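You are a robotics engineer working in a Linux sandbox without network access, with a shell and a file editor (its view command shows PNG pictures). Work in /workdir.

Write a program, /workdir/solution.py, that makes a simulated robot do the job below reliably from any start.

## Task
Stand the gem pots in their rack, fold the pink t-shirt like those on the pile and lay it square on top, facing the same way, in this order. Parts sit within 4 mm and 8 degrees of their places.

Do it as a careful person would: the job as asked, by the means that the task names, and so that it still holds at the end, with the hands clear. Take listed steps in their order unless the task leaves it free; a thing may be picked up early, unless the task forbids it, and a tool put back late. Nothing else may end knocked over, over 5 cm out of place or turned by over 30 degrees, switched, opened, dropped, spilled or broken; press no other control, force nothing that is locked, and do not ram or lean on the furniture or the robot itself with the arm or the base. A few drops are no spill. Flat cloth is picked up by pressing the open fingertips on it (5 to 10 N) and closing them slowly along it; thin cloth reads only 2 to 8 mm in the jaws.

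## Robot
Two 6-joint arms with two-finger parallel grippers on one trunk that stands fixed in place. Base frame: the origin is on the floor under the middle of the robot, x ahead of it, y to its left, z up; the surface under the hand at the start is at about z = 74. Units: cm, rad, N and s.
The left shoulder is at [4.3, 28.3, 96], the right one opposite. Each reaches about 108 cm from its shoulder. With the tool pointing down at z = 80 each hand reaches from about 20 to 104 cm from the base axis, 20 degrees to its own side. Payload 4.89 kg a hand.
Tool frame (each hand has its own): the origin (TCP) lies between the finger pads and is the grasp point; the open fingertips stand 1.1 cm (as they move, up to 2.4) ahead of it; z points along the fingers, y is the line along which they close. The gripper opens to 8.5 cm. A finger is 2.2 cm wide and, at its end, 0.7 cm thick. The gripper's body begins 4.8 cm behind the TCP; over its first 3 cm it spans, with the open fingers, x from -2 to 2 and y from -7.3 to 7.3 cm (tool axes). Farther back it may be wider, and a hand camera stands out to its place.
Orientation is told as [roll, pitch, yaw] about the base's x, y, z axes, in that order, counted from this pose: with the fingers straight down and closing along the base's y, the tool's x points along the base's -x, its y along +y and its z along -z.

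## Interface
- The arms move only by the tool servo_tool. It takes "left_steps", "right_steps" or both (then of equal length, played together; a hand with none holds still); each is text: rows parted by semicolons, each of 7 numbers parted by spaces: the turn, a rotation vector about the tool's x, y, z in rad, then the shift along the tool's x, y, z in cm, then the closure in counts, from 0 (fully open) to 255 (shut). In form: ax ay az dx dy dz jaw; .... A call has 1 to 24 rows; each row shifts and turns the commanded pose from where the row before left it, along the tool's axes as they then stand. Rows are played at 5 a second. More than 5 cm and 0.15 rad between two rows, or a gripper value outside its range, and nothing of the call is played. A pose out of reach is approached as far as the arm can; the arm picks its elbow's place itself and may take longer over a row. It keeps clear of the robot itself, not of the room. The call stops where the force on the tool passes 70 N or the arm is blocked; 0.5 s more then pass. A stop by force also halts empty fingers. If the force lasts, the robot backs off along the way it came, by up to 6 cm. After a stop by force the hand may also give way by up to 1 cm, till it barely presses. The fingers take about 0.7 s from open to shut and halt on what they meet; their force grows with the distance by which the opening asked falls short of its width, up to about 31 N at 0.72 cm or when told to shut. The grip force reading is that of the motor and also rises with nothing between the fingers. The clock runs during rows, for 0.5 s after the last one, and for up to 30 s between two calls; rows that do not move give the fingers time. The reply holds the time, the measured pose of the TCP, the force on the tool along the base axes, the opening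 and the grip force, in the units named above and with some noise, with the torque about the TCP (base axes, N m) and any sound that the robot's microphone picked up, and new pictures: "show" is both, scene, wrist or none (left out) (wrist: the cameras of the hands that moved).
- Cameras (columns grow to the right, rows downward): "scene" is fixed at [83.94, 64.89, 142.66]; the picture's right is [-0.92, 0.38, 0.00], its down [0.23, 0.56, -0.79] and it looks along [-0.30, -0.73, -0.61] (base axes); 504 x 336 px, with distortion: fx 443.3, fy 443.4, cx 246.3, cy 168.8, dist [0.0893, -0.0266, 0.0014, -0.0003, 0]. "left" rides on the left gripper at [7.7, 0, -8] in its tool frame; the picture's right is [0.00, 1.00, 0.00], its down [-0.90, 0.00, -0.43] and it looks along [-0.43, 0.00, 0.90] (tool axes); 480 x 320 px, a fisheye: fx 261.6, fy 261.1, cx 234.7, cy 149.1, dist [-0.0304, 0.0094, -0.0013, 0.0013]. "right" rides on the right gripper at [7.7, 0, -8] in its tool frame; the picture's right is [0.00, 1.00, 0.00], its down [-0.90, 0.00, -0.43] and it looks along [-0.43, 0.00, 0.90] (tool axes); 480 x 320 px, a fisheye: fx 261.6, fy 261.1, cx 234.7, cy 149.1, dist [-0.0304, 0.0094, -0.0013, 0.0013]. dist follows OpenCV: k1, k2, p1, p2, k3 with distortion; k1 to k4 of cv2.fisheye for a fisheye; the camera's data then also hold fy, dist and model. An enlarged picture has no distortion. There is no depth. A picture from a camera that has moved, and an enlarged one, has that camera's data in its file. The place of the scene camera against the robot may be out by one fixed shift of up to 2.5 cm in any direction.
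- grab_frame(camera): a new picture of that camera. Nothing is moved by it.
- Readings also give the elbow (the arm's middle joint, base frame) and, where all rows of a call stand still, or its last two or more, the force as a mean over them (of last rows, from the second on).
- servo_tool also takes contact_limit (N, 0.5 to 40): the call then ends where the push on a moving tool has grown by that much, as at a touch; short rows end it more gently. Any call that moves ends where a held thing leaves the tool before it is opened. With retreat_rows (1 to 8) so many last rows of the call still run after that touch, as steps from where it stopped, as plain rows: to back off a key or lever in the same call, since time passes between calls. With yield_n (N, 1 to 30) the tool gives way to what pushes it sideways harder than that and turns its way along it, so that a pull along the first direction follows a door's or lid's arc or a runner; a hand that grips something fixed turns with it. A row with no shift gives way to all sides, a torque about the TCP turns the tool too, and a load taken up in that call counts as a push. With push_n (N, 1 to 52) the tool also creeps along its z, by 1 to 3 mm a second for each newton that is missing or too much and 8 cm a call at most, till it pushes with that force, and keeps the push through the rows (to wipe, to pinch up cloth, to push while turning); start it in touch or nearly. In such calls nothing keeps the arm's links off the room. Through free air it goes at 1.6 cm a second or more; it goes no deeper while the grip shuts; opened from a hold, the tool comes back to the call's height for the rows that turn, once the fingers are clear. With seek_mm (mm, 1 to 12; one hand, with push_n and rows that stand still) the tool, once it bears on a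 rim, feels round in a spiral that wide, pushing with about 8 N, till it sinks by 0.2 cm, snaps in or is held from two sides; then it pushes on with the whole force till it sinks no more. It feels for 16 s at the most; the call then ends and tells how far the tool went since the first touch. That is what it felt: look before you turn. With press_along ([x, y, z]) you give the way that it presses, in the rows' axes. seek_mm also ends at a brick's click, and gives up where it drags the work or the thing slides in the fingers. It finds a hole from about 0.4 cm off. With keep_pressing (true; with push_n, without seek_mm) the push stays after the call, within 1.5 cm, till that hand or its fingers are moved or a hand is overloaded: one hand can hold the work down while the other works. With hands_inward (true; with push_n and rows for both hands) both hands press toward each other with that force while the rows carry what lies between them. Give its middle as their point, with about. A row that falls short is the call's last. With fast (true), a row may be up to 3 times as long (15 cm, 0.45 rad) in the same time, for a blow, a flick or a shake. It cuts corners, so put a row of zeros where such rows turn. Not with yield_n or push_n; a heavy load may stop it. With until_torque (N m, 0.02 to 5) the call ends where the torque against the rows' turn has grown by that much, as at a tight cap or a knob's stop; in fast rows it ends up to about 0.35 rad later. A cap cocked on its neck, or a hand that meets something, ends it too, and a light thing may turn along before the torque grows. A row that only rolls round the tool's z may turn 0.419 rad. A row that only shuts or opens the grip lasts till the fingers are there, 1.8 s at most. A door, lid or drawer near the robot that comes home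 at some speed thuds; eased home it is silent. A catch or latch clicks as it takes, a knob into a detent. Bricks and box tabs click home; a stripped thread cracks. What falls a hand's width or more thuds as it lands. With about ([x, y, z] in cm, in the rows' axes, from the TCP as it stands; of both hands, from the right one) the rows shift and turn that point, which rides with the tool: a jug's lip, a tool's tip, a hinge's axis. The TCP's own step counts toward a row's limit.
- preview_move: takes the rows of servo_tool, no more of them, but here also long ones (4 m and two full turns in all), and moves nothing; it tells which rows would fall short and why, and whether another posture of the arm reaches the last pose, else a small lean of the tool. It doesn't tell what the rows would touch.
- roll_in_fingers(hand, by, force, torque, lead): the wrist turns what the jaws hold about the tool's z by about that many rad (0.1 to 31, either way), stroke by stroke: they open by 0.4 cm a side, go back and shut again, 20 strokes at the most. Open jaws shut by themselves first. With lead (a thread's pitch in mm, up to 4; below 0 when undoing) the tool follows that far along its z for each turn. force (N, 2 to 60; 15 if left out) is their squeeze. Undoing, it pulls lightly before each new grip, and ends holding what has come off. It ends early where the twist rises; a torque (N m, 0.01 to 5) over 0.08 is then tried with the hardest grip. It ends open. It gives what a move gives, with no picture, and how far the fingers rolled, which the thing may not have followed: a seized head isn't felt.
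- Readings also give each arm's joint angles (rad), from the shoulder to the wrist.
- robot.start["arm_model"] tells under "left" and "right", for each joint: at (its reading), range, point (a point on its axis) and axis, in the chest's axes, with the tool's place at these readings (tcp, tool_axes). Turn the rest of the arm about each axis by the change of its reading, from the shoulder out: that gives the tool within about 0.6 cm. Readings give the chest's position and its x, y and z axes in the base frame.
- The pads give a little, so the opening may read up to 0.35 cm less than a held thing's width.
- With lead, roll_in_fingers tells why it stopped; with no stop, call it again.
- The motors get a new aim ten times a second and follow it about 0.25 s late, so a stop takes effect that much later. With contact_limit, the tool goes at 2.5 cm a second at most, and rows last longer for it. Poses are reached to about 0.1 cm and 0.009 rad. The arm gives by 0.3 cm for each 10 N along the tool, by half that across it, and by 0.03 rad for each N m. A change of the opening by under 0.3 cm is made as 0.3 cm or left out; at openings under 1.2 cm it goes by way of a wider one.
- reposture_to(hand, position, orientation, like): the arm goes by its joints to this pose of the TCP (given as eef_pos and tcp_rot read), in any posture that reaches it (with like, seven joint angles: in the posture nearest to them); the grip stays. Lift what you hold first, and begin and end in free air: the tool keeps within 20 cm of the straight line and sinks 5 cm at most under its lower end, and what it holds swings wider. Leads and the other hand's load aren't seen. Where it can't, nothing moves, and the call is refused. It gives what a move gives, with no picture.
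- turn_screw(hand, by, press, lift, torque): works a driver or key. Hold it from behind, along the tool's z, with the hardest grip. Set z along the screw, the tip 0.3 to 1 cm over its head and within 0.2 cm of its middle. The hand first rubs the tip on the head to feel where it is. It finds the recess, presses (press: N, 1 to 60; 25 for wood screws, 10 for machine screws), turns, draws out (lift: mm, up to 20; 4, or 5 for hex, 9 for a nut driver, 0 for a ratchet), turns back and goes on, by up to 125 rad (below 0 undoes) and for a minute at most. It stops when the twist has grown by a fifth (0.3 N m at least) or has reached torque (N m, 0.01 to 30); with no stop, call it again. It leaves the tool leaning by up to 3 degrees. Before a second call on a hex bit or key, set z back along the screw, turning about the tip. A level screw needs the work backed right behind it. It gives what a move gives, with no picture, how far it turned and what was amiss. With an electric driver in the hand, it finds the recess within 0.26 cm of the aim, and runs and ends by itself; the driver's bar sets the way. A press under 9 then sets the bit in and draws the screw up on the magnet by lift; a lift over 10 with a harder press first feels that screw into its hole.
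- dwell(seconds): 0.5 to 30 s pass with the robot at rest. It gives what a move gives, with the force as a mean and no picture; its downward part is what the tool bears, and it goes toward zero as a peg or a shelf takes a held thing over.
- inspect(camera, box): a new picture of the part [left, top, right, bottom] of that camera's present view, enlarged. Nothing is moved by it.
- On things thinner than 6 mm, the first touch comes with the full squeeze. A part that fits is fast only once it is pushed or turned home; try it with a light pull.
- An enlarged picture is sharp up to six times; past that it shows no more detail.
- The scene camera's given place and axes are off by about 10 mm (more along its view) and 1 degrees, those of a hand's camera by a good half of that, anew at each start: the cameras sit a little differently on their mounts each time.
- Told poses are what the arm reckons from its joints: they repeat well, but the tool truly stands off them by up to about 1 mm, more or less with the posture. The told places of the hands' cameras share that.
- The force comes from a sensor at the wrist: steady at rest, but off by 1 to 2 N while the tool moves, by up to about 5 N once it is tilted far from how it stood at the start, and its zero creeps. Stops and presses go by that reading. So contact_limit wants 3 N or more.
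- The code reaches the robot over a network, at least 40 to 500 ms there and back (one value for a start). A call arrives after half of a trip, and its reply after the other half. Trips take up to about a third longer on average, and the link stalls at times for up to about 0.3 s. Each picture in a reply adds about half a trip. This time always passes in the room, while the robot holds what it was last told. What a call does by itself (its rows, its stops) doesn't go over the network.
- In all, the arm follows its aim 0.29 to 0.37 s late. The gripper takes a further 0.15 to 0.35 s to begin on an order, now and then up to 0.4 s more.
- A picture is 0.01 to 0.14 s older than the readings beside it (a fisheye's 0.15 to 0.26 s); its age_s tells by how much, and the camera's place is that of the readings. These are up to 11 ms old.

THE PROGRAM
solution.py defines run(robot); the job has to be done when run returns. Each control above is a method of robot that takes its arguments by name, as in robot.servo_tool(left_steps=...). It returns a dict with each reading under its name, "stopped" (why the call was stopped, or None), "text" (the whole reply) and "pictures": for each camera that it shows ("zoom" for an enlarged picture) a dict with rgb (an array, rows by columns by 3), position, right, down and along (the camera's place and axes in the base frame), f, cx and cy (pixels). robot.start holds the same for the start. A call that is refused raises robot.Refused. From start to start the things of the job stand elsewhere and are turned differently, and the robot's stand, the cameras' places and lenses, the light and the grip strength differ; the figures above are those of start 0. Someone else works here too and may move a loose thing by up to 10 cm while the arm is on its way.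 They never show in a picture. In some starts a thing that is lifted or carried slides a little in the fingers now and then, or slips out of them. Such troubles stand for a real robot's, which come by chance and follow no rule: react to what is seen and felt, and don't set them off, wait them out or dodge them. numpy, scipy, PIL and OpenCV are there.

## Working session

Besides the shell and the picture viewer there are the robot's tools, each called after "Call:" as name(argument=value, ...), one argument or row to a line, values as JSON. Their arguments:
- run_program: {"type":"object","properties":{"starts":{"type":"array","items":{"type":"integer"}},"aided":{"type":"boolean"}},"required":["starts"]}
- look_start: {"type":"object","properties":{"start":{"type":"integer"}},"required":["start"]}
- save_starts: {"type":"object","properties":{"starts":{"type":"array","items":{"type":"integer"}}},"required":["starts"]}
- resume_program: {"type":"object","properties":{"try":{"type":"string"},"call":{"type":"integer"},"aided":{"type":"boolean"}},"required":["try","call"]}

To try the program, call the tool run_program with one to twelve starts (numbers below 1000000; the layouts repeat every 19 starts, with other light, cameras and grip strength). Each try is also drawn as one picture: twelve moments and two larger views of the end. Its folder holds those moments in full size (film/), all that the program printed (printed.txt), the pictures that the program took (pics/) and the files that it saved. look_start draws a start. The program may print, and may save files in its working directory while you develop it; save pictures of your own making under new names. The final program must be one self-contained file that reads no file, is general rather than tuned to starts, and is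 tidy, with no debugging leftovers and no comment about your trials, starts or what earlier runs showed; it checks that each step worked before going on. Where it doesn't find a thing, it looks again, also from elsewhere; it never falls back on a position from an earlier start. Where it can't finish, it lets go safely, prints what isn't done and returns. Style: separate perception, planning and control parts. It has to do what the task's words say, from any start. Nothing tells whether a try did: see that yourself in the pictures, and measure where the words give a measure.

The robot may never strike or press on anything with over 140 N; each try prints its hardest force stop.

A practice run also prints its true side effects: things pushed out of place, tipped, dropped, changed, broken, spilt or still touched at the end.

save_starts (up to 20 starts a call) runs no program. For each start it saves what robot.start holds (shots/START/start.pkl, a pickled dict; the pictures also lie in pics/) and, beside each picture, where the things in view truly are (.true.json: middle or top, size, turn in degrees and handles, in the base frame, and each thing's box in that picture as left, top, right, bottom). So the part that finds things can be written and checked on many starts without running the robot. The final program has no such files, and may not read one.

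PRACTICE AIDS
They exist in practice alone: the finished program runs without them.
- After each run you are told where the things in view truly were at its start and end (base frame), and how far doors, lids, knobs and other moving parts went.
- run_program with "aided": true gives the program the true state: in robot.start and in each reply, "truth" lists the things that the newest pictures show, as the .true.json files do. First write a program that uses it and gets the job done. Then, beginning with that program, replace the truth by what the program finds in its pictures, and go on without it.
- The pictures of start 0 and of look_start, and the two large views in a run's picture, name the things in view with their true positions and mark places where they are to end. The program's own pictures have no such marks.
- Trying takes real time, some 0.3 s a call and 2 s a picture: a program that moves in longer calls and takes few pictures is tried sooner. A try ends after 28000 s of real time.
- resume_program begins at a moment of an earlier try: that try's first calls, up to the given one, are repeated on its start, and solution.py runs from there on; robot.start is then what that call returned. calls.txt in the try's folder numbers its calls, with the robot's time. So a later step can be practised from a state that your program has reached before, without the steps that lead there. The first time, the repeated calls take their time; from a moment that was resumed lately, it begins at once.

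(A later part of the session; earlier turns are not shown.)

```bash
cd /workdir; cat src/d_plan.py
```

```text
# --------------------------------------------------------------------------- planning

Pose = namedtuple("Pose", "position axes opening")
Room = namedtuple("Room", "z near far left rack pile")
Pinch = namedtuple("Pinch", "xy yaw lean")

PARKED = {hand: Pose(np.array([45.0, 47.0 * SIDE[hand], 108.0]), FINGERS_DOWN, FULL_OPENING)
          for hand in HANDS}
LEANS = np.arange(0.0, 0.56, 0.05)              # with the camera on the low side of the hand
FAR_LEANS = -np.arange(0.6, 0.91, 0.1)          # with the camera on its high side
EASY_REACH = 97.0               # from the arm's base to a pinch, with a moderate lean
CARRY_HEIGHT = 46.0             # of the fingertips, with the shirt hanging from them
FOLD_ALLOWANCE = 2.0            # cloth that a crease and a pinch use up
PRESSED_PACKET = 0.8            # the thickness of the halved shirt under a fingertip
FOLD_BITE = 1.25                # from an edge to the pinch that folds it in


def within_reach(hand, position, axes):
    wrist = position - HAND_LENGTH * axes[:, 2] - ARM_BASE[hand]
    swing = np.arcsin(min(ARM_OFFSET / max(length(wrist[:2]), 1e-6), 1.0))
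    outward = at_height(heading(bearing(wrist) + SIDE[hand] * swing), 0.0)
    link = unit(np.cross(axes[:, 2], np.cross(UP, outward)))
    end = wrist - WRIST_LINK * link
    return np.hypot(end @ outward, end[2]) < ARM_LENGTH


def fingertip_lead(opening):
    """How far the fingertips stand ahead of the TCP; they swing forward as the jaws shut."""
    return TIP - 5.67 + np.sqrt(5.7 ** 2 - (opening / 2 - 0.59) ** 2)


def tip_pose(tip, axes, opening):
    return Pose(np.asarray(tip, float) - TIP * axes[:, 2], axes, opening)


def reaching(hand, tip, axes, opening):
    """The pose that puts the fingertips at a point, leaning outward no more than needed."""
    outward = unit((np.asarray(tip) - ARM_BASE[hand])[:2])
    for lean in np.arange(0.0, 1.0, 0.02):
        pose = tip_pose(tip, leaned(axes, outward, lean), opening)
        if within_reach(hand, pose.position, pose.axes):
            break
    return pose


def looking(hand, point, height, opening, yaw=0.0, lean=-0.15):
    """A pose with the camera over a point, or as near to that as the arm gets."""
    outward = unit((np.asarray(point) - ARM_BASE[hand])[:2])
    for back in np.arange(0.0, height, 1.0):
        axes = leaned(fingers_down(yaw, lean), outward, np.arctan(back / height))
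        position = point + at_height(-back * outward, height) - axes @ CAMERA_AT
        if within_reach(hand, position, axes):
            break
    return Pose(position, axes, opening)


def distance_from_base(hand, points):
    return length(np.asarray(points, float)[..., :2] - ARM_BASE[hand][:2])


def free_space(room, points):
    """How far points lie from the rack and the pile, and inside the table's edges."""
    points = np.asarray(points, float)
    return np.min([box_distance(room.rack, RACK_HALF, points),
                   box_distance(room.pile.frame, room.pile.half + 1.0, points),
                   points[..., 0] - room.near, room.far - points[..., 0],
                   room.left - points[..., 1], points[..., 1] - room.pile.frame.y], axis=0)


def wells_of(rack):
    return rack.out([(u, 0.0) for u in WELLS])


def peering(lean):
    """How far past a well the hand goes for its camera to see the well behind a held pot."""
    return max(4.0 - 14.0 * lean, 0.0)


def plan_pot(room, pot, well, others):
    """The hand, the lean of its fingers and its yaws at the pot and at the well."""
    yaws = np.arange(-1.5, 1.51, 0.1)

    def crowding(yaw):
        fingers = pot + np.outer([-4.5, 4.5], heading(yaw + np.pi / 2))
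        gaps = [box_distance(room.rack, RACK_HALF, fingers),
                box_distance(room.pile.frame, room.pile.half + 1.0, fingers)]
        gaps += [length(fingers - other) - LID_RADIUS for other in others]
        return max(3.0 - np.min(gaps), 0.0) + 0.2 * abs(yaw)

    def hidden(yaw):
        return abs(np.cos(yaw - room.rack.angle)) + 0.4 * abs(yaw)

    def reaches(hand, xy, yaw, lean):
        ahead = xy + peering(lean) * heading(yaw)
        return within_reach(hand, at_height(ahead, room.z + 13.0), fingers_down(yaw, lean))

    for lean in LEANS:
        for hand in sorted(HANDS, key=lambda hand: distance_from_base(hand, [pot, well]).max()):
            at_pot, at_well = ([yaw for yaw in yaws if reaches(hand, xy, yaw, lean)] for xy in (pot, well))
            if at_pot and at_well:
                return hand, lean, min(at_pot, key=crowding), min(at_well, key=hidden)
    raise Trouble("a pot or its well is out of reach")


def plan_righting(room, pot, to_base, spot):
    """The hand, its pose at a fallen pot, and its pose over a spot with that pot nearly upright.

    Where the fingers cannot lean far enough for that, the pot is only brought to the spot.
    """
    hands = sorted(HANDS, key=lambda hand: distance_from_base(hand, [pot, spot]).max())
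    for (lean, swing), hand, flip in product(((0.55, 1.35), (0.8, 1.35), (0.0, 0.0), (-0.45, 0.0)), hands, (1, -1)):
        yaw, leans = bearing(flip * to_base), flip * np.array([lean, lean - swing])
        grips = [at_height(pot - 0.8 * to_base, room.z + POT_MIDDLE), at_height(spot, room.z + POT_MIDDLE)]
        poses = [Pose(grip - 1.1 * axes[:, 2], axes, 7.0)
                 for grip, axes in zip(grips, (fingers_down(yaw, lean) for lean in leans))]
        if abs(yaw) < 2.2 and leans.max() <= LEANS[-1] and all(
                within_reach(hand, pose.position + UP * 9.0, pose.axes) for pose in poses):
            yield hand, *poses


def pinch_poses(pinches, z, opening):
    return {hand: tip_pose(at_height(pinch.xy, z), fingers_down(pinch.yaw, pinch.lean), opening)
            for hand, pinch in pinches.items()}


def pinch_options(hand, xy, across, z):
    """A few distinct ways to pinch at a point, each with its cost; the jaws close near to `across`."""
    options = []
    for ideal, leans in product(wrap(bearing(across) + np.array([-0.5, 0.5]) * np.pi),
                                (LEANS, LEANS[LEANS > 0.34], FAR_LEANS)):
        ways = sorted((2.0 * abs(twist) + max(lean, -3.0 * lean) + 0.2 * abs(ideal + twist), ideal + twist, lean)
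                      for twist, lean in product(np.arange(-1.35, 1.36, 0.15), leans))
        for cost, yaw, lean in ways:
            pose = tip_pose(at_height(xy, z + 3.0), fingers_down(yaw, lean), 0.0)
            if abs(yaw) < 2.5 and within_reach(hand, pose.position, pose.axes):
                options.append((cost, Pinch(xy, yaw, lean)))
                break
    return options


def ways_to_pinch(sharings, z):
    """All ways to pinch, the best first. A sharing gives each hand a spot: point, closing direction."""
    ways = []
    for sharing in sharings:
        for options in product(*(pinch_options(hand, *spot, z) for hand, spot in sharing.items())):
            costs, pinches = zip(*options)
            cost, way = sum(costs), dict(zip(sharing, pinches))
            if len(way) == 2:
                # The hands had better not cross, nor have their cameras between them.
                span = way["left"].xy - way["right"].xy
                crowded = sum(min(-SIDE[hand] * heading(way[hand].yaw) @ unit(span), 0.0) for hand in HANDS)
                cost += -unit(span)[1] - 15.0 * crowded / length(span)
            ways.append((cost, way))
    return [way for _, way in sorted(ways, key=lambda way: way[0])]


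def either_way(spots):
    return [dict(zip(HANDS, spots)), dict(zip(HANDS, spots[::-1]))]


def bite(tip, depth):
    """The spot where a tip of the cloth is pinched."""
    return tip.xy + depth * tip.inward, tip.inward


def first_tip(tips, middle, tried, goal):
    """Of the untried tips that stick out farthest, the one nearest to where it is to go."""
    tips = [tip for tip in tips if distance_from_base("left", tip.xy) < EASY_REACH + 3.0]
    tips = [tip for tip in tips if all(length(tip.xy - old) > 8.0 for old in tried)] or tips
    if not tips:
        raise Trouble("the shirt is out of reach")
    farthest = max(length(tip.xy - middle) for tip in tips)
    return min((tip for tip in tips if length(tip.xy - middle) > farthest - 1.5),
               key=lambda tip: length(tip.xy - goal))


def neighbouring_tips(tips, released):
    """The tip that hung lowest in the last lay, and one a shirt's width from it; or None."""
    across = heading(bearing(released[1] - released[0]) + np.pi / 2)
    lowest = max(tips, key=lambda tip: abs((tip.xy - released[0]) @ across))
    partners = [tip for tip in tips if 27.0 < length(tip.xy - lowest.xy) < 36.0]
    untouched = [tip for tip in partners if length(np.array(released) - tip.xy).min() > 10.0]
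    return [lowest, min(untouched or partners, key=lambda tip: tip.bulk)] if partners else None


def plan_place(room, shapes, duties, angles):
    """The frame where shapes (outline, margin, weight) have room and duties (hand, point, weight) are in reach."""
    xs, ys = np.arange(room.near, room.near + 40.0, 1.0), np.arange(room.pile.frame.y, room.left, 1.0)
    origins = np.stack(np.meshgrid(xs, ys, indexing="ij"), -1).reshape(-1, 1, 2)
    best = (np.inf, None)
    for angle in angles:
        turned = Frame(0.0, 0.0, angle)
        cost = 4.0 * abs(angle - np.median(angles))
        for outline, margin, weight in shapes:
            points = along_outline(outline, 2.5)
            points = np.vstack([points, (points + points.mean(axis=0))[::2] / 2])
            space = free_space(room, origins + turned.out(points)).min(axis=1)
            cost = cost + weight * np.maximum(margin - space, 0.0)
        for hand, point, weight in duties:
            distance = distance_from_base(hand, origins[:, 0] + turned.out(point))
            strain = np.maximum(distance - EASY_REACH, 0.0)
            cost = cost + weight * strain * (1.0 + strain / 4.0) + 0.02 * distance
        if cost.min() < best[0]:
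            best = (cost.min(), Frame(*origins[cost.argmin(), 0], angle))
    return best[1]


def rectangle(first, last, half_width):
    return np.array([(first, half_width), (last, half_width), (last, -half_width), (first, -half_width)])


def place_for_dragging(room):
    """Where the left hand draws the shirt out, the trailing end at the origin."""
    run = rectangle(0.0, 46.0, 11.0)
    return plan_place(room, [(run, 4.0, 20.0), (run, 8.0, 0.15)], [("right", (0.0, 0.0), 3.0)],
                      np.pi / 2 + np.arange(-3, 4) * 0.1)


def place_for_opening(room):
    """Where both hands lay the shirt out by two tips, the trailing edge at the origin."""
    body, sleeves = rectangle(0.0, 40.0, HALF_BODY), rectangle(20.0, 40.0, 22.0)
    return plan_place(room, [(body, 4.0, 20.0), (sleeves, 2.0, 20.0), (body, 8.0, 0.15)],
                      [(hand, (36.0, 20.0 * SIDE[hand]), 1.0) for hand in HANDS], np.arange(-4, 5) * 0.1)


def place_for_folding(room):
    """Where the flat shirt is folded, the collar at the origin."""
    body = rectangle(0.0, SHIRT_LENGTH + 2.0, HALF_BODY)
    shapes = [(body, 2.5, 30.0), (body, 4.0, 3.0), (body, 8.0, 0.15), (SHIRT_OUTLINE, 1.5, 30.0), (SHIRT_OUTLINE, 4.0, 3.0)]
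    duties = [("right", (SHIRT_LENGTH, -7.0), 3.0), ("left", (SHIRT_LENGTH, -14.0), 3.0), ("right", (12.0, 21.0), 0.05)]
    return plan_place(room, shapes, duties, np.arange(-6, 7) * 0.05)


def place_for_turning(room):
    """Where the shirt is laid crosswise, so that the hands can change corners."""
    body = rectangle(0.0, SHIRT_LENGTH + 2.0, HALF_BODY)
    duties = [("right", (SHIRT_LENGTH, 14.0), 3.0), ("right", (0.0, -14.0), 1.0)]
    return plan_place(room, [(body, 1.5, 20.0), (body, 4.0, 1.0)], duties, -1.5 + np.arange(-2, 3) * 0.1)


class Hold(namedtuple("Hold", "offsets yaws leans")):
    """Hands that carry cloth together: each one's offset across, yaw and lean in a moving frame."""

    def poses(self, frame, z, lean=0.0):
        """`lean` swings the fingers toward the frame's first axis."""
        return {hand: reaching(hand, at_height(frame.out((0.0, offset)), z),
                               leaned(fingers_down(frame.angle + self.yaws[hand], self.leans[hand]),
                                      frame.axes[0], lean), 0.0)
                for hand, offset in self.offsets.items()}

    def widened(self, by):
        return self._replace(offsets={hand: offset + SIDE[hand] * by / 2 for hand, offset in self.offsets.items()})

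    @property
    def width(self):
        return self.offsets["left"] - self.offsets["right"]


def hold_of(pinches):
    """The hold that two pinches make, and its frame; the left hand is on its left."""
    span = pinches["left"].xy - pinches["right"].xy
    frame = Frame(*(pinches["right"].xy + span / 2), wrap(bearing(span) - np.pi / 2))
    return Hold({hand: SIDE[hand] * length(span) / 2 for hand in HANDS},
                {hand: pinches[hand].yaw - frame.angle for hand in HANDS},
                {hand: pinches[hand].lean if length(span) < 20.0 else 0.0 for hand in HANDS}), frame


def shifted(frame, u, v=0.0):
    return Frame(*frame.out((u, v)), frame.angle)


def carrying(hold, stations):
    """Poses along stations (frame, height, lean), close enough to keep the hands' spacing."""
    values = np.array([(*frame, z, lean) for frame, z, lean in stations])
    values[:, 2] = np.unwrap(values[:, 2])
    steps = []
    for first, last in zip(values[:-1], values[1:]):
        change = np.abs(last - first)
        count = int(np.ceil(max(length(change[[0, 1, 3]]) / 4.0, change[[2, 4]].max() / 0.12, 1.0)))
        steps.extend(np.linspace(first, last, count + 1)[1:])
    return [hold.poses(Frame(*step[:3]), *step[3:]) for step in steps]


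def lifting(start, above, z, level=0.0):
    """The stations that lift cloth off the table, or a level over it, till it hangs at another frame."""
    return [(start, z + level, 0.0), (start, z + 8.0 + 6.0 * level, 0.0), (above, z + CARRY_HEIGHT, 0.0)]


def laying(goal, run, z, end_height):
    """The stations that lay hanging cloth down from a frame's origin along its first axis."""
    return [(goal, z + CARRY_HEIGHT, 0.0), (goal, z + min(run, 41.0), 0.0), (shifted(goal, run), z + end_height, 0.0)]


def folding_arc(pinches, crease, z, rise):
    """Poses that carry pinched cloth in an arc over a crease, along that frame's first axis."""
    steps = []
    for share in np.linspace(0.0, 1.0, 9)[1:]:
        step = {}
        for hand, pinch in pinches.items():
            way = max(-2 * crease.into(pinch.xy)[0] - FOLD_ALLOWANCE, 2.0)
            height = z + 0.2 + min(0.15 * way, rise) * share + 0.4 * way * np.sin(np.pi * share)
            tip = at_height(pinch.xy + crease.axes[0] * way * (1.0 - np.cos(np.pi * share)) / 2, height)
            step[hand] = reaching(hand, tip, fingers_down(pinch.yaw, pinch.lean), 0.0)
        steps.append(step)
    return steps


def scooping(hold, frame, z, opening):
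    """Poses that shut the jaws on a packet's edge, tilted so that the outer fingertips sweep the table."""
    steps = []
    for gap in [*np.linspace(opening, 1.4, 9), 0.0]:
        slope = PRESSED_PACKET / (max(gap, 1.4) + FINGER_END)
        height = PRESSED_PACKET - slope * max(gap, 1.4) / 2 + fingertip_lead(gap) - TIP
        poses = hold.poses(frame, z + height, np.arcsin(slope))
        steps.append({hand: pose._replace(opening=gap) for hand, pose in poses.items()})
    return steps


def onto_pile(start, hanging, pile, z):
    """The stations that lift a packet by its collar end and draw it over the pile's near edge.

    It is left a little short, so that a stroke over its top can draw it home.
    """
    top, edge = z + PILE_HEIGHT + 0.4, -pile.half[0] - 3.5
    high = top + hanging + 7.0
    lay = [(shifted(pile.frame, edge + radius * np.sin(angle)), top + radius * np.cos(angle) + 2.0 * share, 0.0)
           for share, angle, radius in np.linspace((0.0, -0.25, hanging - 1.0), (1.0, np.pi / 2, hanging), 8)]
    lift = [(shifted(start, hanging * (1.0 - np.cos(angle))), z + hanging * np.sin(angle), 0.0)
            for angle in np.linspace(0.0, np.pi / 2, 4)]
    lift = [(start, z + PRESSED_PACKET, 0.35), *lift[1:], (lift[-1][0], high, 0.0), (lay[0][0], high, 0.0)]
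    return lift, lift[-1:] + lay


STROKING = Hold({"left": 6.3, "right": -6.3}, {"left": -np.pi / 2, "right": np.pi / 2}, {"left": 0.15, "right": 0.15})


def stroke_between(packet, pile, smoothing):
    """The frames where a stroke that slides a packet home starts and ends.

    The cloth gives before it slides, so the stroke overshoots; one that starts nearer the
    collar also draws the top layer smooth.
    """
    change = np.subtract(pile.frame, packet.frame) * (1.0 + 1.0 / misplacement(packet, pile))
    ahead = 3.5 if smoothing else 0.0
    return shifted(packet.frame, ahead), shifted(Frame(*np.add(packet.frame, change)), ahead)
```

```bash
cd /workdir; cat src/e_control.py src/a_head.py
```

```text
# ---------------------------------------------------------------------------- control

class Arms:
    """Both arms: turns poses into rows and keeps the newest readings."""

    def __init__(self, robot):
        self.robot, self.readings = robot, dict(robot.start)
        self.aims = {hand: self.pose(hand) for hand in HANDS}

    def pose(self, hand):
        axes = Rotation.from_euler("xyz", self.readings[hand + "_tcp_rot"]).as_matrix() @ FINGERS_DOWN
        return Pose(np.array(self.readings[hand + "_eef_pos"], float), axes, self.opening(hand))

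    def tip(self, hand):
        return self.aims[hand].position + TIP * self.aims[hand].axes[:, 2]

    def force(self, hand):
        return np.array(self.readings[hand + "_force"], float)

    def opening(self, hand):
        return min(float(self.readings[hand + "_opening"]), FULL_OPENING)

    def offset(self, hands, shift=(0.0, 0.0, 0.0), opening=None):
        """The present aims, shifted or with another opening."""
        return {hand: Pose(self.aims[hand].position + shift, self.aims[hand].axes,
                           self.aims[hand].opening if opening is None else opening) for hand in hands}

    def play(self, steps, pace=4.5, rest=0, **options):
        """Move through steps ({hand: pose}) in straight lines; gives why it stopped, or None."""
        hands = [hand for hand in HANDS if any(hand in step for step in steps)]
        poses = [{hand: self.aims[hand] for hand in hands}]
        for step in steps:
            poses += between(poses[-1], {**poses[-1], **step}, pace)
        poses += poses[-1:] * rest
        for first in range(0, len(poses) - 1, 24):
            part = poses[first:first + 25]
            reply = self.robot.servo_tool(**rows(part), **options)
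            self.readings.update(reply)
            self.aims.update(part[-1])
            for hand in hands:
                if reply["stopped"] or hand + " hand out of reach" in reply["text"]:
                    self.aims[hand] = self.pose(hand)._replace(opening=self.aims[hand].opening)
            if reply["stopped"]:
                return reply["stopped"]
        return None

    def can(self, steps):
        """Whether the arms could go through the steps, as far as the robot foresees."""
        hands = [hand for hand in HANDS if any(hand in step for step in steps)]
        poses = [{hand: self.aims[hand] for hand in hands}]
        for step in steps:
            poses.append({**poses[-1], **step})
        chosen = {0, 1, 2, *np.linspace(3, len(steps), 21).round().astype(int)}
        try:
            reply = self.robot.preview_move(**rows([pose for k, pose in enumerate(poses) if k in chosen]))
        except self.robot.Refused:
            return False
        return "fall short" not in reply["text"]

    def move(self, steps, **options):
        """Like play, but nothing is expected to stop the move."""
        stopped = self.play(steps, **options)
        if stopped:
            raise Trouble("a move was stopped: " + stopped)

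    def arrive(self, steps, tolerance=0.6, **options):
        """Move, come to rest in free air, and make up for what the last step missed."""
        goal = steps[-1]
        for _ in range(3):
            self.move(steps, rest=2, **options)
            miss = 0.0
            for hand, pose in goal.items():
                reached = self.pose(hand)
                askew = length(Rotation.from_matrix(reached.axes.T @ pose.axes).as_rotvec())
                self.aims[hand] = Pose(reached.position, reached.axes if askew > 0.02 else pose.axes, pose.opening)
                miss = max(miss, length(reached.position - pose.position), 10.0 * (askew - 0.02))
            if miss < tolerance:
                return
            steps = [goal]
        if miss > tolerance + 1.0:
            raise Trouble("a hand could not get to its place")

    def make_way(self, hand):
        """The steps that take the other hand out of this one's way."""
        other = OTHER[hand]
        parked = length(self.aims[other].position - PARKED[other].position) < 3.0
        return [] if parked else [{other: PARKED[other]}]

    def rise(self, z):
        """Lift any fingertips that are below z."""
        low = {hand: z - self.tip(hand)[2] for hand in HANDS if self.tip(hand)[2] < z - 0.5}
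        if low:
            self.play([{hand: reaching(hand, self.tip(hand) + UP * lift, *self.aims[hand][1:])
                        for hand, lift in low.items()}])

    def press(self, goal, force):
        """Go down to just over the goal, then on till each hand pushes with the force."""
        def above(height):
            return {hand: pose._replace(position=pose.position + UP * height) for hand, pose in goal.items()}

        self.arrive([above(2.5)])
        unloaded = {hand: self.force(hand)[2] for hand in goal}
        heights = dict.fromkeys(goal, 2.5)
        for attempt in range(14):
            missing = {hand: force - (self.force(hand)[2] - unloaded[hand]) for hand in goal}
            if max(map(abs, missing.values())) < 0.3 * force:
                return
            for hand, lack in missing.items():
                free = lack > force - 1.0
                heights[hand] -= np.clip(heights[hand] - 0.2, 0.3, 1.2) if free else lack / 25.0
            if min(heights.values()) < -2.0:
                break
            self.move([{hand: above(heights[hand])[hand] for hand in goal}], rest=2)
        raise Trouble("the fingertips found nothing to press on")

    def sweep(self, steps, force, **options):
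        """Press with a force at the first step, and go through the others at the depth found there."""
        self.press(steps[0], force)
        sunk = {hand: UP * (pose.position - self.aims[hand].position)[2] for hand, pose in steps[0].items()}
        self.move([{hand: pose._replace(position=pose.position - sunk[hand]) for hand, pose in step.items()}
                   for step in steps[1:]], rest=2, **options)

    def shut(self, hands):
        """Close the jaws slowly, giving way to the fingertips as they reach forward."""
        start = self.offset(hands)
        self.move([{hand: Pose(pose.position + UP * 0.1 * share, pose.axes, pose.opening * (1.0 - share))
                    for hand, pose in start.items()} for share in (0.25, 0.5, 0.75, 1.0)], rest=1)


def between(first, last, pace):
    """Evenly spaced steps from one set of poses to another, short enough for rows."""
    turns = {hand: Rotation.from_matrix(first[hand].axes.T @ last[hand].axes).as_rotvec() for hand in first}
    count = max(max(length(last[hand].position - first[hand].position) / pace, length(turns[hand]) / 0.14)
                for hand in first)
    return [{hand: Pose((1 - share) * first[hand].position + share * last[hand].position,
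                        first[hand].axes @ turn(turns[hand] * share),
                        (1 - share) * first[hand].opening + share * last[hand].opening) for hand in first}
            for share in np.linspace(0.0, 1.0, max(int(np.ceil(count)), 1) + 1)[1:]]


def rows(poses):
    """The robot's rows that lead through a list of {hand: pose}."""
    return {hand + "_steps": ";".join(row(first[hand], last[hand]) for first, last in zip(poses, poses[1:]))
            for hand in poses[0]}


def row(first, last):
    numbers = (*Rotation.from_matrix(first.axes.T @ last.axes).as_rotvec(),
               *(first.axes.T @ (last.position - first.position)))
    closure = int(np.clip(round(255 * (1.0 - last.opening / FULL_OPENING)), 0, 255))
    return " ".join("%.5f" % number for number in numbers) + " %d" % closure


class Eyes:
    """The hands' cameras, with what has been learnt about their mounts and colours."""

    def __init__(self, arms):
        self.arms = arms
        self.mounts = {hand: np.zeros(6) for hand in HANDS}
        self.woods = {hand: np.zeros(3) for hand in HANDS}

    def develop(self, hand, picture):
        return View(picture, self.mounts[hand], self.woods[hand])

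    def view(self, hand, point, radius):
        """An enlarged view of a disc round a point, from where the hand is."""
        lens, pose = self.arms.robot.start["pictures"][hand], self.arms.pose(hand)
        ring = point + at_height(radius * heading(np.linspace(0.0, 2 * np.pi, 24)).T, 0.0)
        in_tool = (ring - pose.position) @ pose.axes - CAMERA_AT
        down, right, along = (in_tool @ turn([0.0, -CAMERA_TILT, 0.0])).T * [[-1], [1], [1]]
        aside = np.hypot(right, down) + 1e-9
        pixels = np.array([right, down]) * lens["f"] * np.arctan2(aside, along) / aside
        size = np.array(np.shape(lens["rgb"])[1::-1])
        low = np.clip(pixels.min(axis=1) + (lens["cx"], lens["cy"]), 0, size - 60)
        high = np.clip(pixels.max(axis=1) + (lens["cx"], lens["cy"]), low + 60, size)
        reply = self.arms.robot.inspect(camera=hand, box=[int(v) for v in (*low, *high)])
        return self.develop(hand, reply["pictures"]["zoom"])

    def look(self, hand, point, radius, height, alone=True, **attitude):
        """Bring a camera over a point and view the disc round it."""
        opening = self.arms.aims[hand].opening and FULL_OPENING
        pose = looking(hand, point, height, opening, **attitude)
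        self.arms.arrive((self.arms.make_way(hand) if alone else []) + [{hand: pose}], tolerance=5.0)
        return self.view(hand, point, radius)
"""Stand the gem pots in their rack, then spread, fold and stack the pink t-shirt.

Parts of this file: geometry, perception (pictures to places), planning (places to
poses), control (poses to robot calls) and the job itself. Units: cm, rad, N.
"""
from collections import namedtuple
from itertools import product

import cv2
import numpy as np
from scipy.optimize import least_squares
from scipy.spatial import cKDTree
from scipy.spatial.transform import Rotation

HANDS = ("left", "right")
OTHER = {"left": "right", "right": "left"}
SIDE = {"left": 1.0, "right": -1.0}
UP = np.array([0.0, 0.0, 1.0])

# The robot.
FINGERS_DOWN = np.diag([-1.0, 1.0, -1.0])
FULL_OPENING = 8.5
TIP = 2.4                       # from the TCP to the fingertips, jaws nearly shut
HALF_FINGER, FINGER_END = 1.1, 0.7
CAMERA_AT = np.array([7.7, 0.0, -8.0])
CAMERA_TILT = 0.444
ARM_BASE = {"left": np.array([6.0, 42.0, 96.0]), "right": np.array([6.0, -42.0, 96.0])}
ARM_OFFSET, WRIST_LINK, HAND_LENGTH, ARM_LENGTH = 13.4, 10.0, 24.2, 80.0
NOMINAL_TABLE = 74.0

# The things of the job.
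LID_RADIUS, LID_THICKNESS, LID_MIDDLE, POT_MIDDLE = 2.0, 0.92, 3.33, 1.9
RACK_HALF, RACK_HEIGHT = np.array([10.0, 3.4]), 1.7
WELLS, WELL_RADIUS, WELL_FLOOR = (-6.8, 0.0, 6.8), 2.02, 0.6
PILE_HEIGHT = 3.8

# The flat shirt: u runs from the collar to the hem, v across.
SHIRT_LENGTH, HALF_BODY, PRINT_SIZE = 42.3, 15.5, 9.0
SLEEVE_TIP, CUFF_END, ARMPIT = (10.3, 23.7), (18.8, 19.3), (18.3, 15.9)
HALF_OUTLINE = [(1.0, 0.0), (0.0, 4.5), (1.3, 5.8), (4.3, 12.8), SLEEVE_TIP, CUFF_END,
                ARMPIT, (SHIRT_LENGTH, HALF_BODY)]
SHIRT_OUTLINE = np.array(HALF_OUTLINE + [(u, -v) for u, v in HALF_OUTLINE[:0:-1]])


class Trouble(Exception):
    """A step did not work; the text says how."""


# --------------------------------------------------------------------------- geometry

def heading(angle):
    return np.array([np.cos(angle), np.sin(angle)])


def bearing(vector):
    return float(np.arctan2(vector[1], vector[0]))


def wrap(angle):
    return (angle + np.pi) % (2 * np.pi) - np.pi


def length(vector):
    return np.linalg.norm(vector, axis=-1)


def unit(vector):
    return np.asarray(vector, float) / max(length(vector), 1e-9)


def at_height(xy, z):
    xy = np.asarray(xy, float)[..., :2]
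    return np.concatenate([xy, np.full(xy.shape[:-1] + (1,), z)], axis=-1)


def turn(rotation_vector):
    return Rotation.from_rotvec(rotation_vector).as_matrix()


def fingers_down(yaw, lean=0.0):
    """Tool axes: the camera lies behind `yaw`, and the fingers lean forward by `lean`."""
    return turn(UP * yaw) @ turn([0.0, -lean, 0.0]) @ FINGERS_DOWN


def leaned(axes, toward, angle):
    """Tool axes with the fingers swung toward a level direction."""
    return turn(np.cross(at_height(toward, 0.0), UP) * angle) @ axes


class Frame(namedtuple("Frame", "x y angle")):
    """A place and direction on the table."""

    @property
    def origin(self):
        return np.array([self.x, self.y])

    @property
    def axes(self):
        return np.array([heading(self.angle), heading(self.angle + np.pi / 2)])

    def out(self, points):
        return np.asarray(points, float) @ self.axes + self.origin

    def into(self, points):
        return (np.asarray(points, float) - self.origin) @ self.axes.T


def box_corners(half):
    return np.array([(1, 1), (-1, 1), (-1, -1), (1, -1)]) * np.asarray(half, float)


def along_outline(polygon, spacing):
    """Evenly spaced points on a closed polygon."""
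    closed = np.vstack([polygon, polygon[:1]])
    run = np.concatenate([[0.0], np.cumsum(length(np.diff(closed, axis=0)))])
    stops = np.arange(0.0, run[-1], spacing)
    return np.column_stack([np.interp(stops, run, closed[:, k]) for k in (0, 1)])


def box_distance(frame, half, points):
    """How far points lie outside a rectangle; negative inside."""
    excess = np.abs(frame.into(points)) - half
    return length(np.maximum(excess, 0.0)) + np.minimum(excess.max(axis=-1), 0.0)
```

```bash
cd /workdir; tail -40 runs/036_start48/printed.txt | cut -c1-420; echo ------; tail -40 runs/036_start54/printed.txt | cut -c1-420; ls runs/036_start54 runs/036_start54/film
```

```text
------
runs/036_start54:
c01.pkl
c01.png
c02.pkl
c02.png
c03.pkl
c03.png
c04.pkl
c04.png
c05.pkl
c05.png
c06.pkl
c06.png
c07.pkl
c07.png
c08.pkl
c08.png
c09.pkl
c09.png
c10.pkl
c10.png
c11.pkl
c11.png
c12.pkl
c12.png
c13.pkl
c13.png
c14.pkl
c14.png
c15.pkl
c15.png
c16.pkl
c16.png
c17.pkl
c17.png
c18.pkl
c18.png
c19.pkl
c19.png
c20.pkl
c20.png
c21.pkl
c21.png
c22.pkl
c22.png
c23.pkl
c23.png
c24.pkl
c24.png
c25.pkl
c25.png
calls.txt
film
film.png
lb1_left.pkl
lb2_right.pkl
log.txt
pics
printed.txt
solution.py

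runs/036_start54/film:
00_0s.png
01_34s.png
02_52s.png
03_75s.png
04_101s.png
05_132s.png
06_159s.png
07_206s.png
08_268s.png
09_339s.png
10_400s.png
11_448s.png
```

```bash
cd /workdir; tail -32 runs/036_start48/log.txt | cut -c1-420; echo ------; tail -32 runs/036_start54/log.txt | cut -c1-420; cat src/z_dev.py
```

```text
  181   985 > lay_by_hem ( Cloth(a=1081 whole=True) (87.55 9.05 3.09) True)
  181   991  < place_for_folding () = (38.25 6.29 0.00) 
  181   995  < choose  = {l:([47.6  23.63] -1.62 0.00) r:([46.74 -1.84] 1.52 0.00)} 
  199  1032  < press  = None [47.69, 23.57, 76.39] F[0.4, 0.1, 7.3] o4.04 | [46.73, -1.76, 76.43] F[0.3, -0.8, 6.3] o4.00
  206  1080  < shut  = None [47.71, 23.61, 76.6] F[2.0, -0.2, 10.5] o0.32 | [46.79, -1.74, 76.62] F[2.4, 1.0, 7.8] o0.44
  217  1143  < tauten  = ({l:14.49 r:-14.49} {l:-1.59 r:1.55} {l:0.00 r:0.00}) [46.24, 21.15, 122.38] F[1.2, -3.7, 0.5] o0.32 | [46.26, -8.42, 122.25] F[0.0, 3.3, -0.6] o0.40
  227  1230 < lay_by_hem  = True 
  234  1239 < find_hem (Cloth(a=1449 whole=True)) = ((40.39 5.03 0.03) 0.20) 
  234  1239 < lies_flat (Cloth(a=1449 whole=True) (40.39 5.03 0.03)) = (38.82 4.90 0.03) 
  234  1239 < is_face_up (Cloth(a=1449 whole=True)) = False 
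  234  1239 > fold_over ( (39.09 -4.51 1.60) ([ 50.92 -17.45] [81.  -8.2]) 3.00 3.60)
  234  1240  < choose  = {l:([81.  -8.2] 0.03 0.00) r:([ 50.92 -17.45] 0.03 0.00)} 
  246  1278  < press  = None [80.99, -8.26, 76.44] F[0.1, 0.0, 6.5] o3.04 | [50.88, -17.4, 76.53] F[-0.7, -0.6, 6.1] o3.04
  249  1304  < shut  = None [81.02, -8.23, 76.52] F[0.3, 0.7, 5.3] o0.36 | [50.98, -17.42, 76.63] F[-1.0, 1.2, 6.8] o0.24
  262  1366 > fold_over ( (38.57 13.51 -1.54) ([50.03 27.83] [80.23 19.15]) 3.00 3.60)
  262  1366  < choose  = {l:([50.03 27.83] 0.03 0.00) r:([80.23 19.15] 0.03 0.30)} 
  272  1397  < press  = None [50.08, 27.83, 76.5] F[-0.6, 0.6, 5.9] o3.00 | [79.51, 19.18, 76.76] F[1.2, -0.2, 5.7] o3.00
  275  1425  < shut  = None [50.09, 27.76, 76.6] F[0.3, -0.1, 4.6] o0.32 | [79.58, 19.09, 76.82] F[0.9, -0.9, 5.7] o0.32
  286  1498 TEXT ['left hand out of reach, approached as far as the arm can: row 1 (row 1: the arm would meet the other arm; short by 4.4 cm and 0.017 rad)']
  287  1499 TEXT ['left hand out of reach, approached as far as the arm can: row 1 (row 1: the arm would meet the other arm; short by 4.4 cm and 0.017 rad)']
  287  1499 Shirt: a hand could not get to its place
  291  1502 TEXT ['left hand out of reach, approached as far as the arm can: row 1 (row 1: the arm would meet the other arm; short by 4.4 cm and 0.017 rad)']
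  292  1504 TEXT ['left hand out of reach, approached as far as the arm can: row 1 (row 1: the arm would meet the other arm; short by 4.4 cm and 0.017 rad)']
  293  1505 TEXT ['left hand out of reach, approached as far as the arm can: row 1 (row 1: the arm would meet the other arm; short by 4.4 cm and 0.017 rad)']
  293  1505 Shirt: a hand could not get to its place
  296  1509 TEXT ['left hand out of reach, approached as far as the arm can: row 1 (row 1: the arm would meet the other arm; short by 4.4 cm and 0.017 rad)']
  298  1511 TEXT ['left hand out of reach, approached as far as the arm can: row 1 (row 1: the arm would meet the other arm; short by 4.4 cm and 0.017 rad)']
  299  1512 TEXT ['left hand out of reach, approached as far as the arm can: row 1 (row 1: the arm would meet the other arm; short by 4.4 cm and 0.017 rad)']
  299  1512 Shirt: a hand could not get to its place
  301  1514 Not done: folding the shirt onto the pile (the shirt does not lie folded on the pile).
  305  1519 TRUTH [60.7, 5.5, 74.8]  [[41.7, 12.3, 75.4], [41.8, -2.4, 75.6], [83.9, -2.4, 74.3], [83.1, 15.2, 75.2]] 78.3 [40.3, 5.1, 74.2]
  305  1519 END
------
  230  1215  < tauten  = ({l:14.78 r:-14.78} {l:-1.57 r:1.57} {l:0.00 r:0.00}) [45.89, 28.64, 122.35] F[0.2, -3.6, -1.5] o0.31 | [45.9, -1.1, 122.41] F[0.2, 3.2, -0.3] o0.36
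  241  1290 < lay_by_hem  = True 
  249  1298 < find_hem (Cloth(a=1441 whole=True)) = ((39.41 12.57 0.03) 0.30) 
  249  1298 < lies_flat (Cloth(a=1441 whole=True) (39.41 12.57 0.03)) = (38.26 12.44 0.03) 
  249  1298 < is_face_up (Cloth(a=1441 whole=True)) = False 
  249  1298 > fold_over ( (38.52 3.35 1.60) ([ 49.94 -10.09] [79.39 -0.67]) 3.00 3.60)
  249  1299  < choose  = {l:([79.39 -0.67] 0.03 0.00) r:([ 49.94 -10.09] 0.03 0.00)} 
  260  1334  < press  = None [79.43, -0.73, 76.64] F[-0.4, 0.7, 5.5] o3.08 | [49.9, -10.09, 76.56] F[-0.6, -0.2, 7.4] o3.08
  268  1414  < shut  = None [79.39, -0.65, 76.72] F[0.4, 1.8, 5.6] o0.67 | [49.92, -10.01, 76.6] F[0.5, 1.5, 7.4] o0.73
  283  1521 > fold_over ( (38.02 20.73 -1.54) ([48.46 34.67] [79.68 27.92]) 3.00 3.60)
  283  1522  < choose  = {l:([79.68 27.92] 0.03 0.00) r:([48.46 34.67] 0.03 0.00)} 
  296  1564  < press  = None [79.72, 27.88, 76.63] F[0.1, 1.0, 6.0] o3.05 | [48.45, 34.75, 76.52] F[-0.2, -0.2, 7.5] o3.08
  303  1628  < shut  = None [79.69, 27.85, 76.71] F[0.7, -0.5, 6.2] o0.67 | [48.52, 34.69, 76.61] F[0.1, -0.9, 7.4] o0.28
  316  1686 > fold_over ( (62.72 13.26 3.18) [[81.24 20.77] [81.37  7.06]] 3.20 3.00)
  316  1687  < choose  = {l:([81.24 20.77] -1.54 0.00) r:([81.37  7.06] 1.61 0.00)} 
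  327  1724  < press  = None [81.24, 20.81, 76.76] F[-0.7, 1.0, 6.6] o3.28 | [81.31, 7.11, 76.7] F[0.4, -1.3, 4.8] o3.28
  335  1828  < shut  = None [81.25, 20.76, 76.88] F[-1.8, 0.3, 7.2] o0.67 | [81.35, 7.12, 76.83] F[1.0, -0.4, 4.0] o0.28
  351  1918 > stack ( Cloth(a=383 whole=True) ((51.46 12.81 0.05) [11.44  9.24]))
  355  1922  PACKET [22.88 18.48] station -9.12
  355  1924  < choose  = {l:([41.99 19.16] -1.52 0.00) r:([42.72  5.5 ] 1.62 0.00)} 
  368  2007  < press  = None [41.8, 19.16, 76.22] F[0.5, 2.1, 6.0] o6.47 | [42.51, 5.59, 76.15] F[-0.3, -1.1, 7.3] o6.41
  376  2123  scooped [41.11, 19.06, 76.78] F[0.2, 0.8, 6.7] o0.84 | [41.91, 5.59, 76.74] F[2.2, 0.5, 5.6] o0.73
  378  2155  < left_behind ( left (51.46 12.81 0.05) [40.21 18.84]) = False 
  378  2158  < left_behind ( right (51.46 12.81 0.05) [40.5   5.87]) = False 
  388  2265  TEXT ['left hand out of reach, approached as far as the arm can: row 3 (row 3: the arm would meet the other arm; short by 2.6 cm and 0.0 rad)']
  406  2330 Shirt: the shirt is not on the pile
  426  2363 Shirt: the shirt is not to be seen
  442  2386 Shirt: the shirt is not to be seen
  444  2388 Not done: folding the shirt onto the pile (the shirt does not lie folded on the pile).
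  448  2393 TRUTH [33.7, -44.6, 1.3]  [[19.3, -57.1, 0.8], [36.0, -59.2, 1.5], [41.5, -35.1, 1.9], [23.3, -31.4, 1.8]] 4.0 [29.4, -35.2, 0.2]
  448  2393 TRUTH [45.0, -42.5, 77.1] -94.0   
  448  2393 END


# ---- dev harness
import builtins, pickle, time, traceback, os
np.set_printoptions(precision=2, suppress=True, linewidth=220)
_S = dict(n=0, arms=None, t0=time.time(), depth=0)
def print(*a):
    with open('log.txt', 'a') as f:
        builtins.print('%5.0f %5.0f' % (_S['arms'].readings['time_s'] if _S['arms'] else 0, time.time() - _S['t0']) + ' ' * _S['depth'], *a, file=f)
def _f(v):
    if isinstance(v, (Cloth,)): return 'Cloth(a=%.0f whole=%s)' % (v.area, v.whole)
    if isinstance(v, (View, Plan, Workplace, Arms, Eyes, ShirtJob, PotJob, Room)): return ''
    if isinstance(v, Pose): return 'P%s' % v.position
    if isinstance(v, dict): return '{' + ' '.join('%s:%s' % (str(k)[0], _f(x)) for k, x in v.items()) + '}'
    if isinstance(v, (tuple, list)): return '(' + ' '.join(_f(x) for x in v[:6]) + ')'
    if isinstance(v, (float, np.floating)): return '%.2f' % v
    return str(v).replace('\n', '')[:90]
def _st():
    r = _S['arms'].readings
    return ' | '.join('%s F%s o%.2f' % (np.round(r[h + '_eef_pos'], 2).tolist(), r[h + '_force'], r[h + '_opening']) for h in HANDS)
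def _trace(owner, name, state=False, enter=False):
    old = owner[name] if isinstance(owner, dict) else getattr(owner, name)
    def new(*a, **k):
        if enter: print('>', name, _f(a))
        _S['depth'] += 1
        try: out = old(*a, **k)
        finally: _S['depth'] -= 1
        if not enter or out is not None or state: print('<', name, '' if enter else _f(a) if not state and name != 'choose' else '', '=', _f(out), _st() if state else '')
        return out
    if isinstance(owner, dict): owner[name] = new
    else: setattr(owner, name, new)
def _image(plan, wood):
    t = plan.tone + wood
    im = np.exp(np.dstack([t[..., 1] + t[..., 2], t[..., 2], t[..., 0] + t[..., 2]]))
    return np.ascontiguousarray(np.clip(im * 105 / np.exp(wood[2]) * 0.8, 0, 255).astype(np.uint8))
_find_cloth = find_cloth
def find_cloth(view, centre, half, z):
    c = _find_cloth(view, centre, half, z); _S['n'] += 1
    plan = view.plan(centre, 32 if half > 25 else 20, z, 7 if half > 25 else 11.2); im = _image(plan, view.wood)
    pickle.dump((view.picture, view.position, view.axes, view.wood, centre, half, z), open('c%02d.pkl' % _S['n'], 'wb'))
    _S['im'] = (plan, im); _save()
    return c
def _save():
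    im = _S['im'][1].copy(); cv2.putText(im, '%s c%d' % (os.path.basename(os.getcwd()), _S['n']), (3, 14), 0, 0.5, (0, 255, 255), 1, cv2.LINE_AA)
    cv2.imwrite('c%02d.png' % _S['n'], im)
def _mark(points, colour, r=3):
    plan, im = _S['im']
    for p in points: cv2.circle(im, tuple(int(round(v)) for v in plan.to_pixels(p)), r, colour, -1)
    _save()
_pinch = ShirtJob.pinch
def _p(self, pinches, *a, **k):
    for h, p in (pinches or {}).items():
        d = heading(p.yaw + np.pi / 2) * 2
        if 'im' in _S: _mark([p.xy + d, p.xy - d], (255, 255, 0) if h == 'left' else (0, 255, 0), 2)
    return _pinch(self, pinches, *a, **k)
ShirtJob.pinch = _p
_play = Arms.play
def _pl(self, *a, **k):
    if time.time() - _S['t0'] > LIMIT: raise TimeoutError('dev limit')
    self.readings['text'] = ''
    out = _play(self, *a, **k)
    if out: print('STOP', out[:40] if 'contact_limit' in k else out, _st())
    t = self.readings['text']
    for w in ('thud', 'short', 'click', 'seek', 'felt', 'slid', 'sank'):
        if w in t: print('TEXT', [l[:200] for l in t.split('\n') if w in l]); break
    return out
Arms.play = _pl
_init = Arms.__init__
def _i(self, robot): _init(self, robot); _S['arms'] = self
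Arms.__init__ = _i
G = globals()
_fl = fit_lid
def fit_lid(view, xy, z, free):
    out = _fl(view, xy, z, free)
    if free and out and (z > 77.5): print('lid', _f(out), 'dz %.2f' % (out.z - z), 'dxy', out.xy - xy if z > 80 else '')
    return out
for n in ('misplacement', 'flaw_of', 'find_hem', 'lies_flat', 'is_face_up', 'find_fallen_pot', 'plan_pot', 'place_for_folding', 'place_for_opening', 'place_for_dragging'): _trace(G, n)
for n in ('survey', 'calibrate'): _trace(Workplace, n)
for n in ('inspect_rack', 'sight_pot', 'aim_at_well'): _trace(PotJob, n)
for n in ('pick', 'insert'): _trace(PotJob, n, state=True)
for n in ('lay_by_ends', 'lay_by_corners', 'lay_by_hem', 'fold_over', 'stack', 'draw_out'): _trace(ShirtJob, n, enter=True)
for n in ('tauten',): _trace(ShirtJob, n, state=True)
for n in ('shut', 'press'): _trace(Arms, n, state=True)
_inspect_rack = PotJob.inspect_rack
def _ir(self):
    out = _inspect_rack(self); w = wells_of(self.place.room.rack)
    print('rack', _f(self.place.room.rack), 'seated err', [np.round(p - w[length(w - p).argmin()], 2).tolist() for p in self.seated]); return out
PotJob.inspect_rack = _ir
LIMIT = 2700
_can = Arms.can
def _c(self, steps):
    out = _can(self, steps)
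    if not out: print('cannot', _f(steps[1]))
    return out
Arms.can = _c
_trace(ShirtJob, 'choose'); _trace(ShirtJob, 'left_behind'); _trace(G, 'fit_packet') if 0 else 0
_mp = ShirtJob.run
def _m(self):
    r = self.room
    print('STATE', repr(dict(room=[r.z, r.near, r.far, r.left, list(r.rack), list(r.pile.frame), list(r.pile.half)], mounts={h: list(self.eyes.mounts[h].round(4)) for h in HANDS}, woods={h: list(self.eyes.woods[h].round(3)) for h in HANDS})).replace('np.float64', '').replace('np.float32', ''))
    _mp(self)
ShirtJob.run = _m
def truth(job):
    for t in job.arms.robot.grab_frame(camera='right').get('truth', []):
        if 'pink' in t['name']: print('TRUTH', *[t[k] for k in ('centre', 'corners', 'top_z', 'neck')])
_sop = ShirtJob.see_on_pile
def _s(self):
    c = _sop(self); pile = self.room.pile
    _mark(pile.frame.out(along_outline(box_corners(pile.half), 1.0)), (0, 255, 255), 1)
    if c is not None:
        k = fit_packet(c.outline, pile.frame.angle)
        print('ONPILE off', pile.frame.into(k.frame.origin), 'ang %.1f' % np.degrees(k.frame.angle - pile.frame.angle), 'size', 2 * k.half, 'fill %.2f' % (c.area / 4 / np.prod(k.half)))
    return c
ShirtJob.see_on_pile = _s
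_gp = ShirtJob.scoop
def _g(self, packet, station):
    print('PACKET', 2 * packet.half, 'station %.2f' % station)
    out = _gp(self, packet, station); print('scooped', _st()); return out
ShirtJob.scoop = _g
_lb = ShirtJob.left_behind
def _l(self, hand, frame, shoulder):
    keep = self.eyes.view
    def view(*a):
        v = keep(*a); _S['k'] = _S.get('k', 0) + 1
        pickle.dump((v.picture, v.position, v.axes, v.wood, shoulder, frame.angle, 74.4), open('lb%d_%s.pkl' % (_S['k'], hand), 'wb')); return v
    self.eyes.view = view
    try: return _lb(self, hand, frame, shoulder)
    finally: del self.eyes.view
ShirtJob.left_behind = _l
_trace(PotJob, 'stand_up', state=True)
def restore(robot, st):
    robot.start['pictures'] = {h: robot.grab_frame(camera=h)['pictures'][h] for h in HANDS}
    place = Workplace(robot); z, near, far, left, rack, pile, half = st['room']
    place.room = Room(z, near, far, left, Frame(*rack), Packet(Frame(*pile), np.array(half)))
    place.eyes.mounts = {h: np.array(v) for h, v in st['mounts'].items()}; place.eyes.woods = {h: np.array(v) for h, v in st['woods'].items()}
    return ShirtJob(place)
_run = run
def run(robot):
    try: DEV(robot) if 'DEV' in G else _run(robot)
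    except Exception: print(traceback.format_exc())
    try:
        for t in robot.grab_frame(camera='scene').get('truth', []):
            if 'pink' in t['name'] or 'green' in t['name']: print('TRUTH', *[t.get(k, '') for k in ('centre', 'yaw', 'corners', 'top_z', 'neck')])
    except Exception: pass
    print('END')
```

View /workdir/runs/036_start54/film.png

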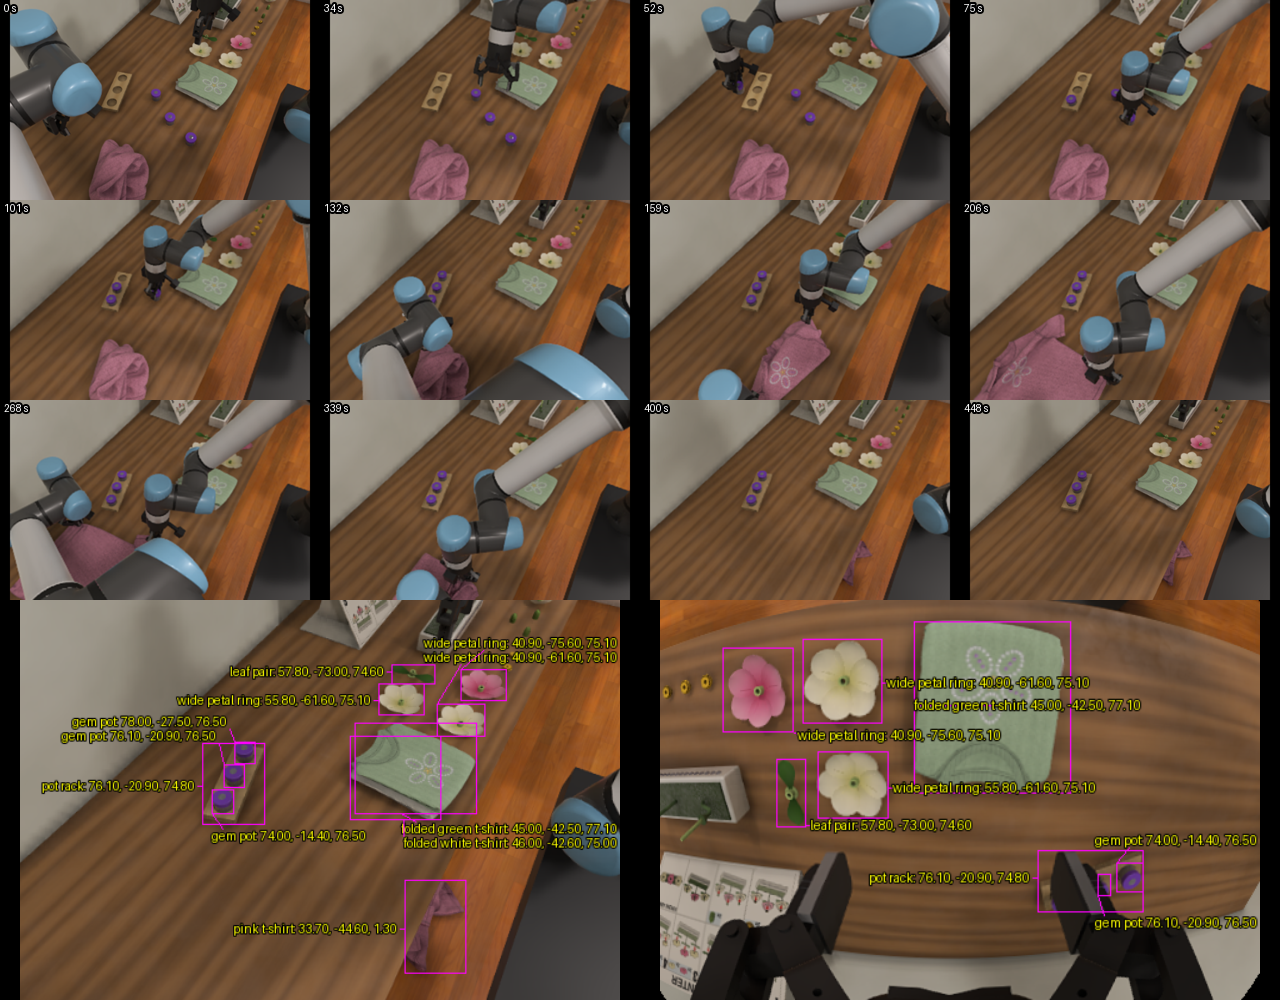

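```bash
cd /workdir; awk '{print}' runs/036_start54/calls.txt | tail -75 | head -45 | cut -c1-330; grep STATE runs/036_start54/log.txt | cut -c1-500; echo; tail -22 runs/036_start48/calls.txt | cut -c1-250
```

```text
151 311.2 s servo_tool
152 316.4 s servo_tool
153 316.6 s inspect
154 317.0 s preview_move
155 321.3 s servo_tool
156 323.0 s servo_tool
157 324.4 s servo_tool
158 325.8 s servo_tool
159 327.3 s servo_tool
160 335.0 s servo_tool
161 339.0 s servo_tool
162 340.9 s servo_tool
163 342.4 s servo_tool
164 343.9 s servo_tool
165 349.5 s servo_tool
166 351.0 s servo_tool
167 351.1 s inspect
168 354.8 s servo_tool
169 354.9 s inspect
170 355.2 s preview_move
171 359.1 s servo_tool
172 360.8 s servo_tool
173 362.2 s servo_tool
174 363.7 s servo_tool
175 365.1 s servo_tool
176 366.6 s servo_tool
177 368.0 s servo_tool
178 375.9 s servo_tool
179 377.8 s servo_tool
180 377.9 s inspect
181 378.1 s inspect
182 383.9 s servo_tool
183 386.5 s servo_tool
184 388.0 s servo_tool
185 389.8 s servo_tool
186 391.6 s servo_tool
187 393.9 s servo_tool
188 399.5 s servo_tool
189 402.0 s servo_tool
190 404.4 s servo_tool
191 404.6 s inspect
192 406.5 s servo_tool
193 406.6 s inspect
194 408.9 s servo_tool
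195 410.7 s servo_tool
  120   176 STATE {'room': [74.0, (29.75), (99.25), (44.75), [(76.09018833836805), (-20.899406145639787), (1.8626145383226687)], [(46.11153331804144), (-42.1256766227003), (-0.04839939100735924)], [(10.578131839068178), (8.646217788866714)]], 'mounts': {'left': [(-0.5109), (0.069), (0.5012), (-0.0013), (-0.0044), (-0.0045)], 'right': [(0.1002), (-0.4866), (-0.9512), (-0.0008), (0.0016), (0.0048)]}, 'woods': {'left': [(0.368), (-0.408), (4.404)], 'right': [(0.326), (-0.382), (4.447)]}}

142 271.9 s servo_tool
143 274.7 s servo_tool
144 278.2 s servo_tool
145 279.6 s servo_tool
146 280.9 s servo_tool
147 282.4 s servo_tool
148 283.9 s servo_tool
149 285.6 s servo_tool
150 286.4 s servo_tool
151 287.3 s servo_tool
152 289.2 s servo_tool
153 290.7 s servo_tool
154 292.2 s servo_tool
155 293.1 s servo_tool
156 294.9 s servo_tool
157 296.4 s servo_tool
158 297.9 s servo_tool
159 298.8 s servo_tool
160 300.7 s servo_tool
161 301.9 s servo_tool
162 305.4 s servo_tool
163 305.5 s grab_frame
```

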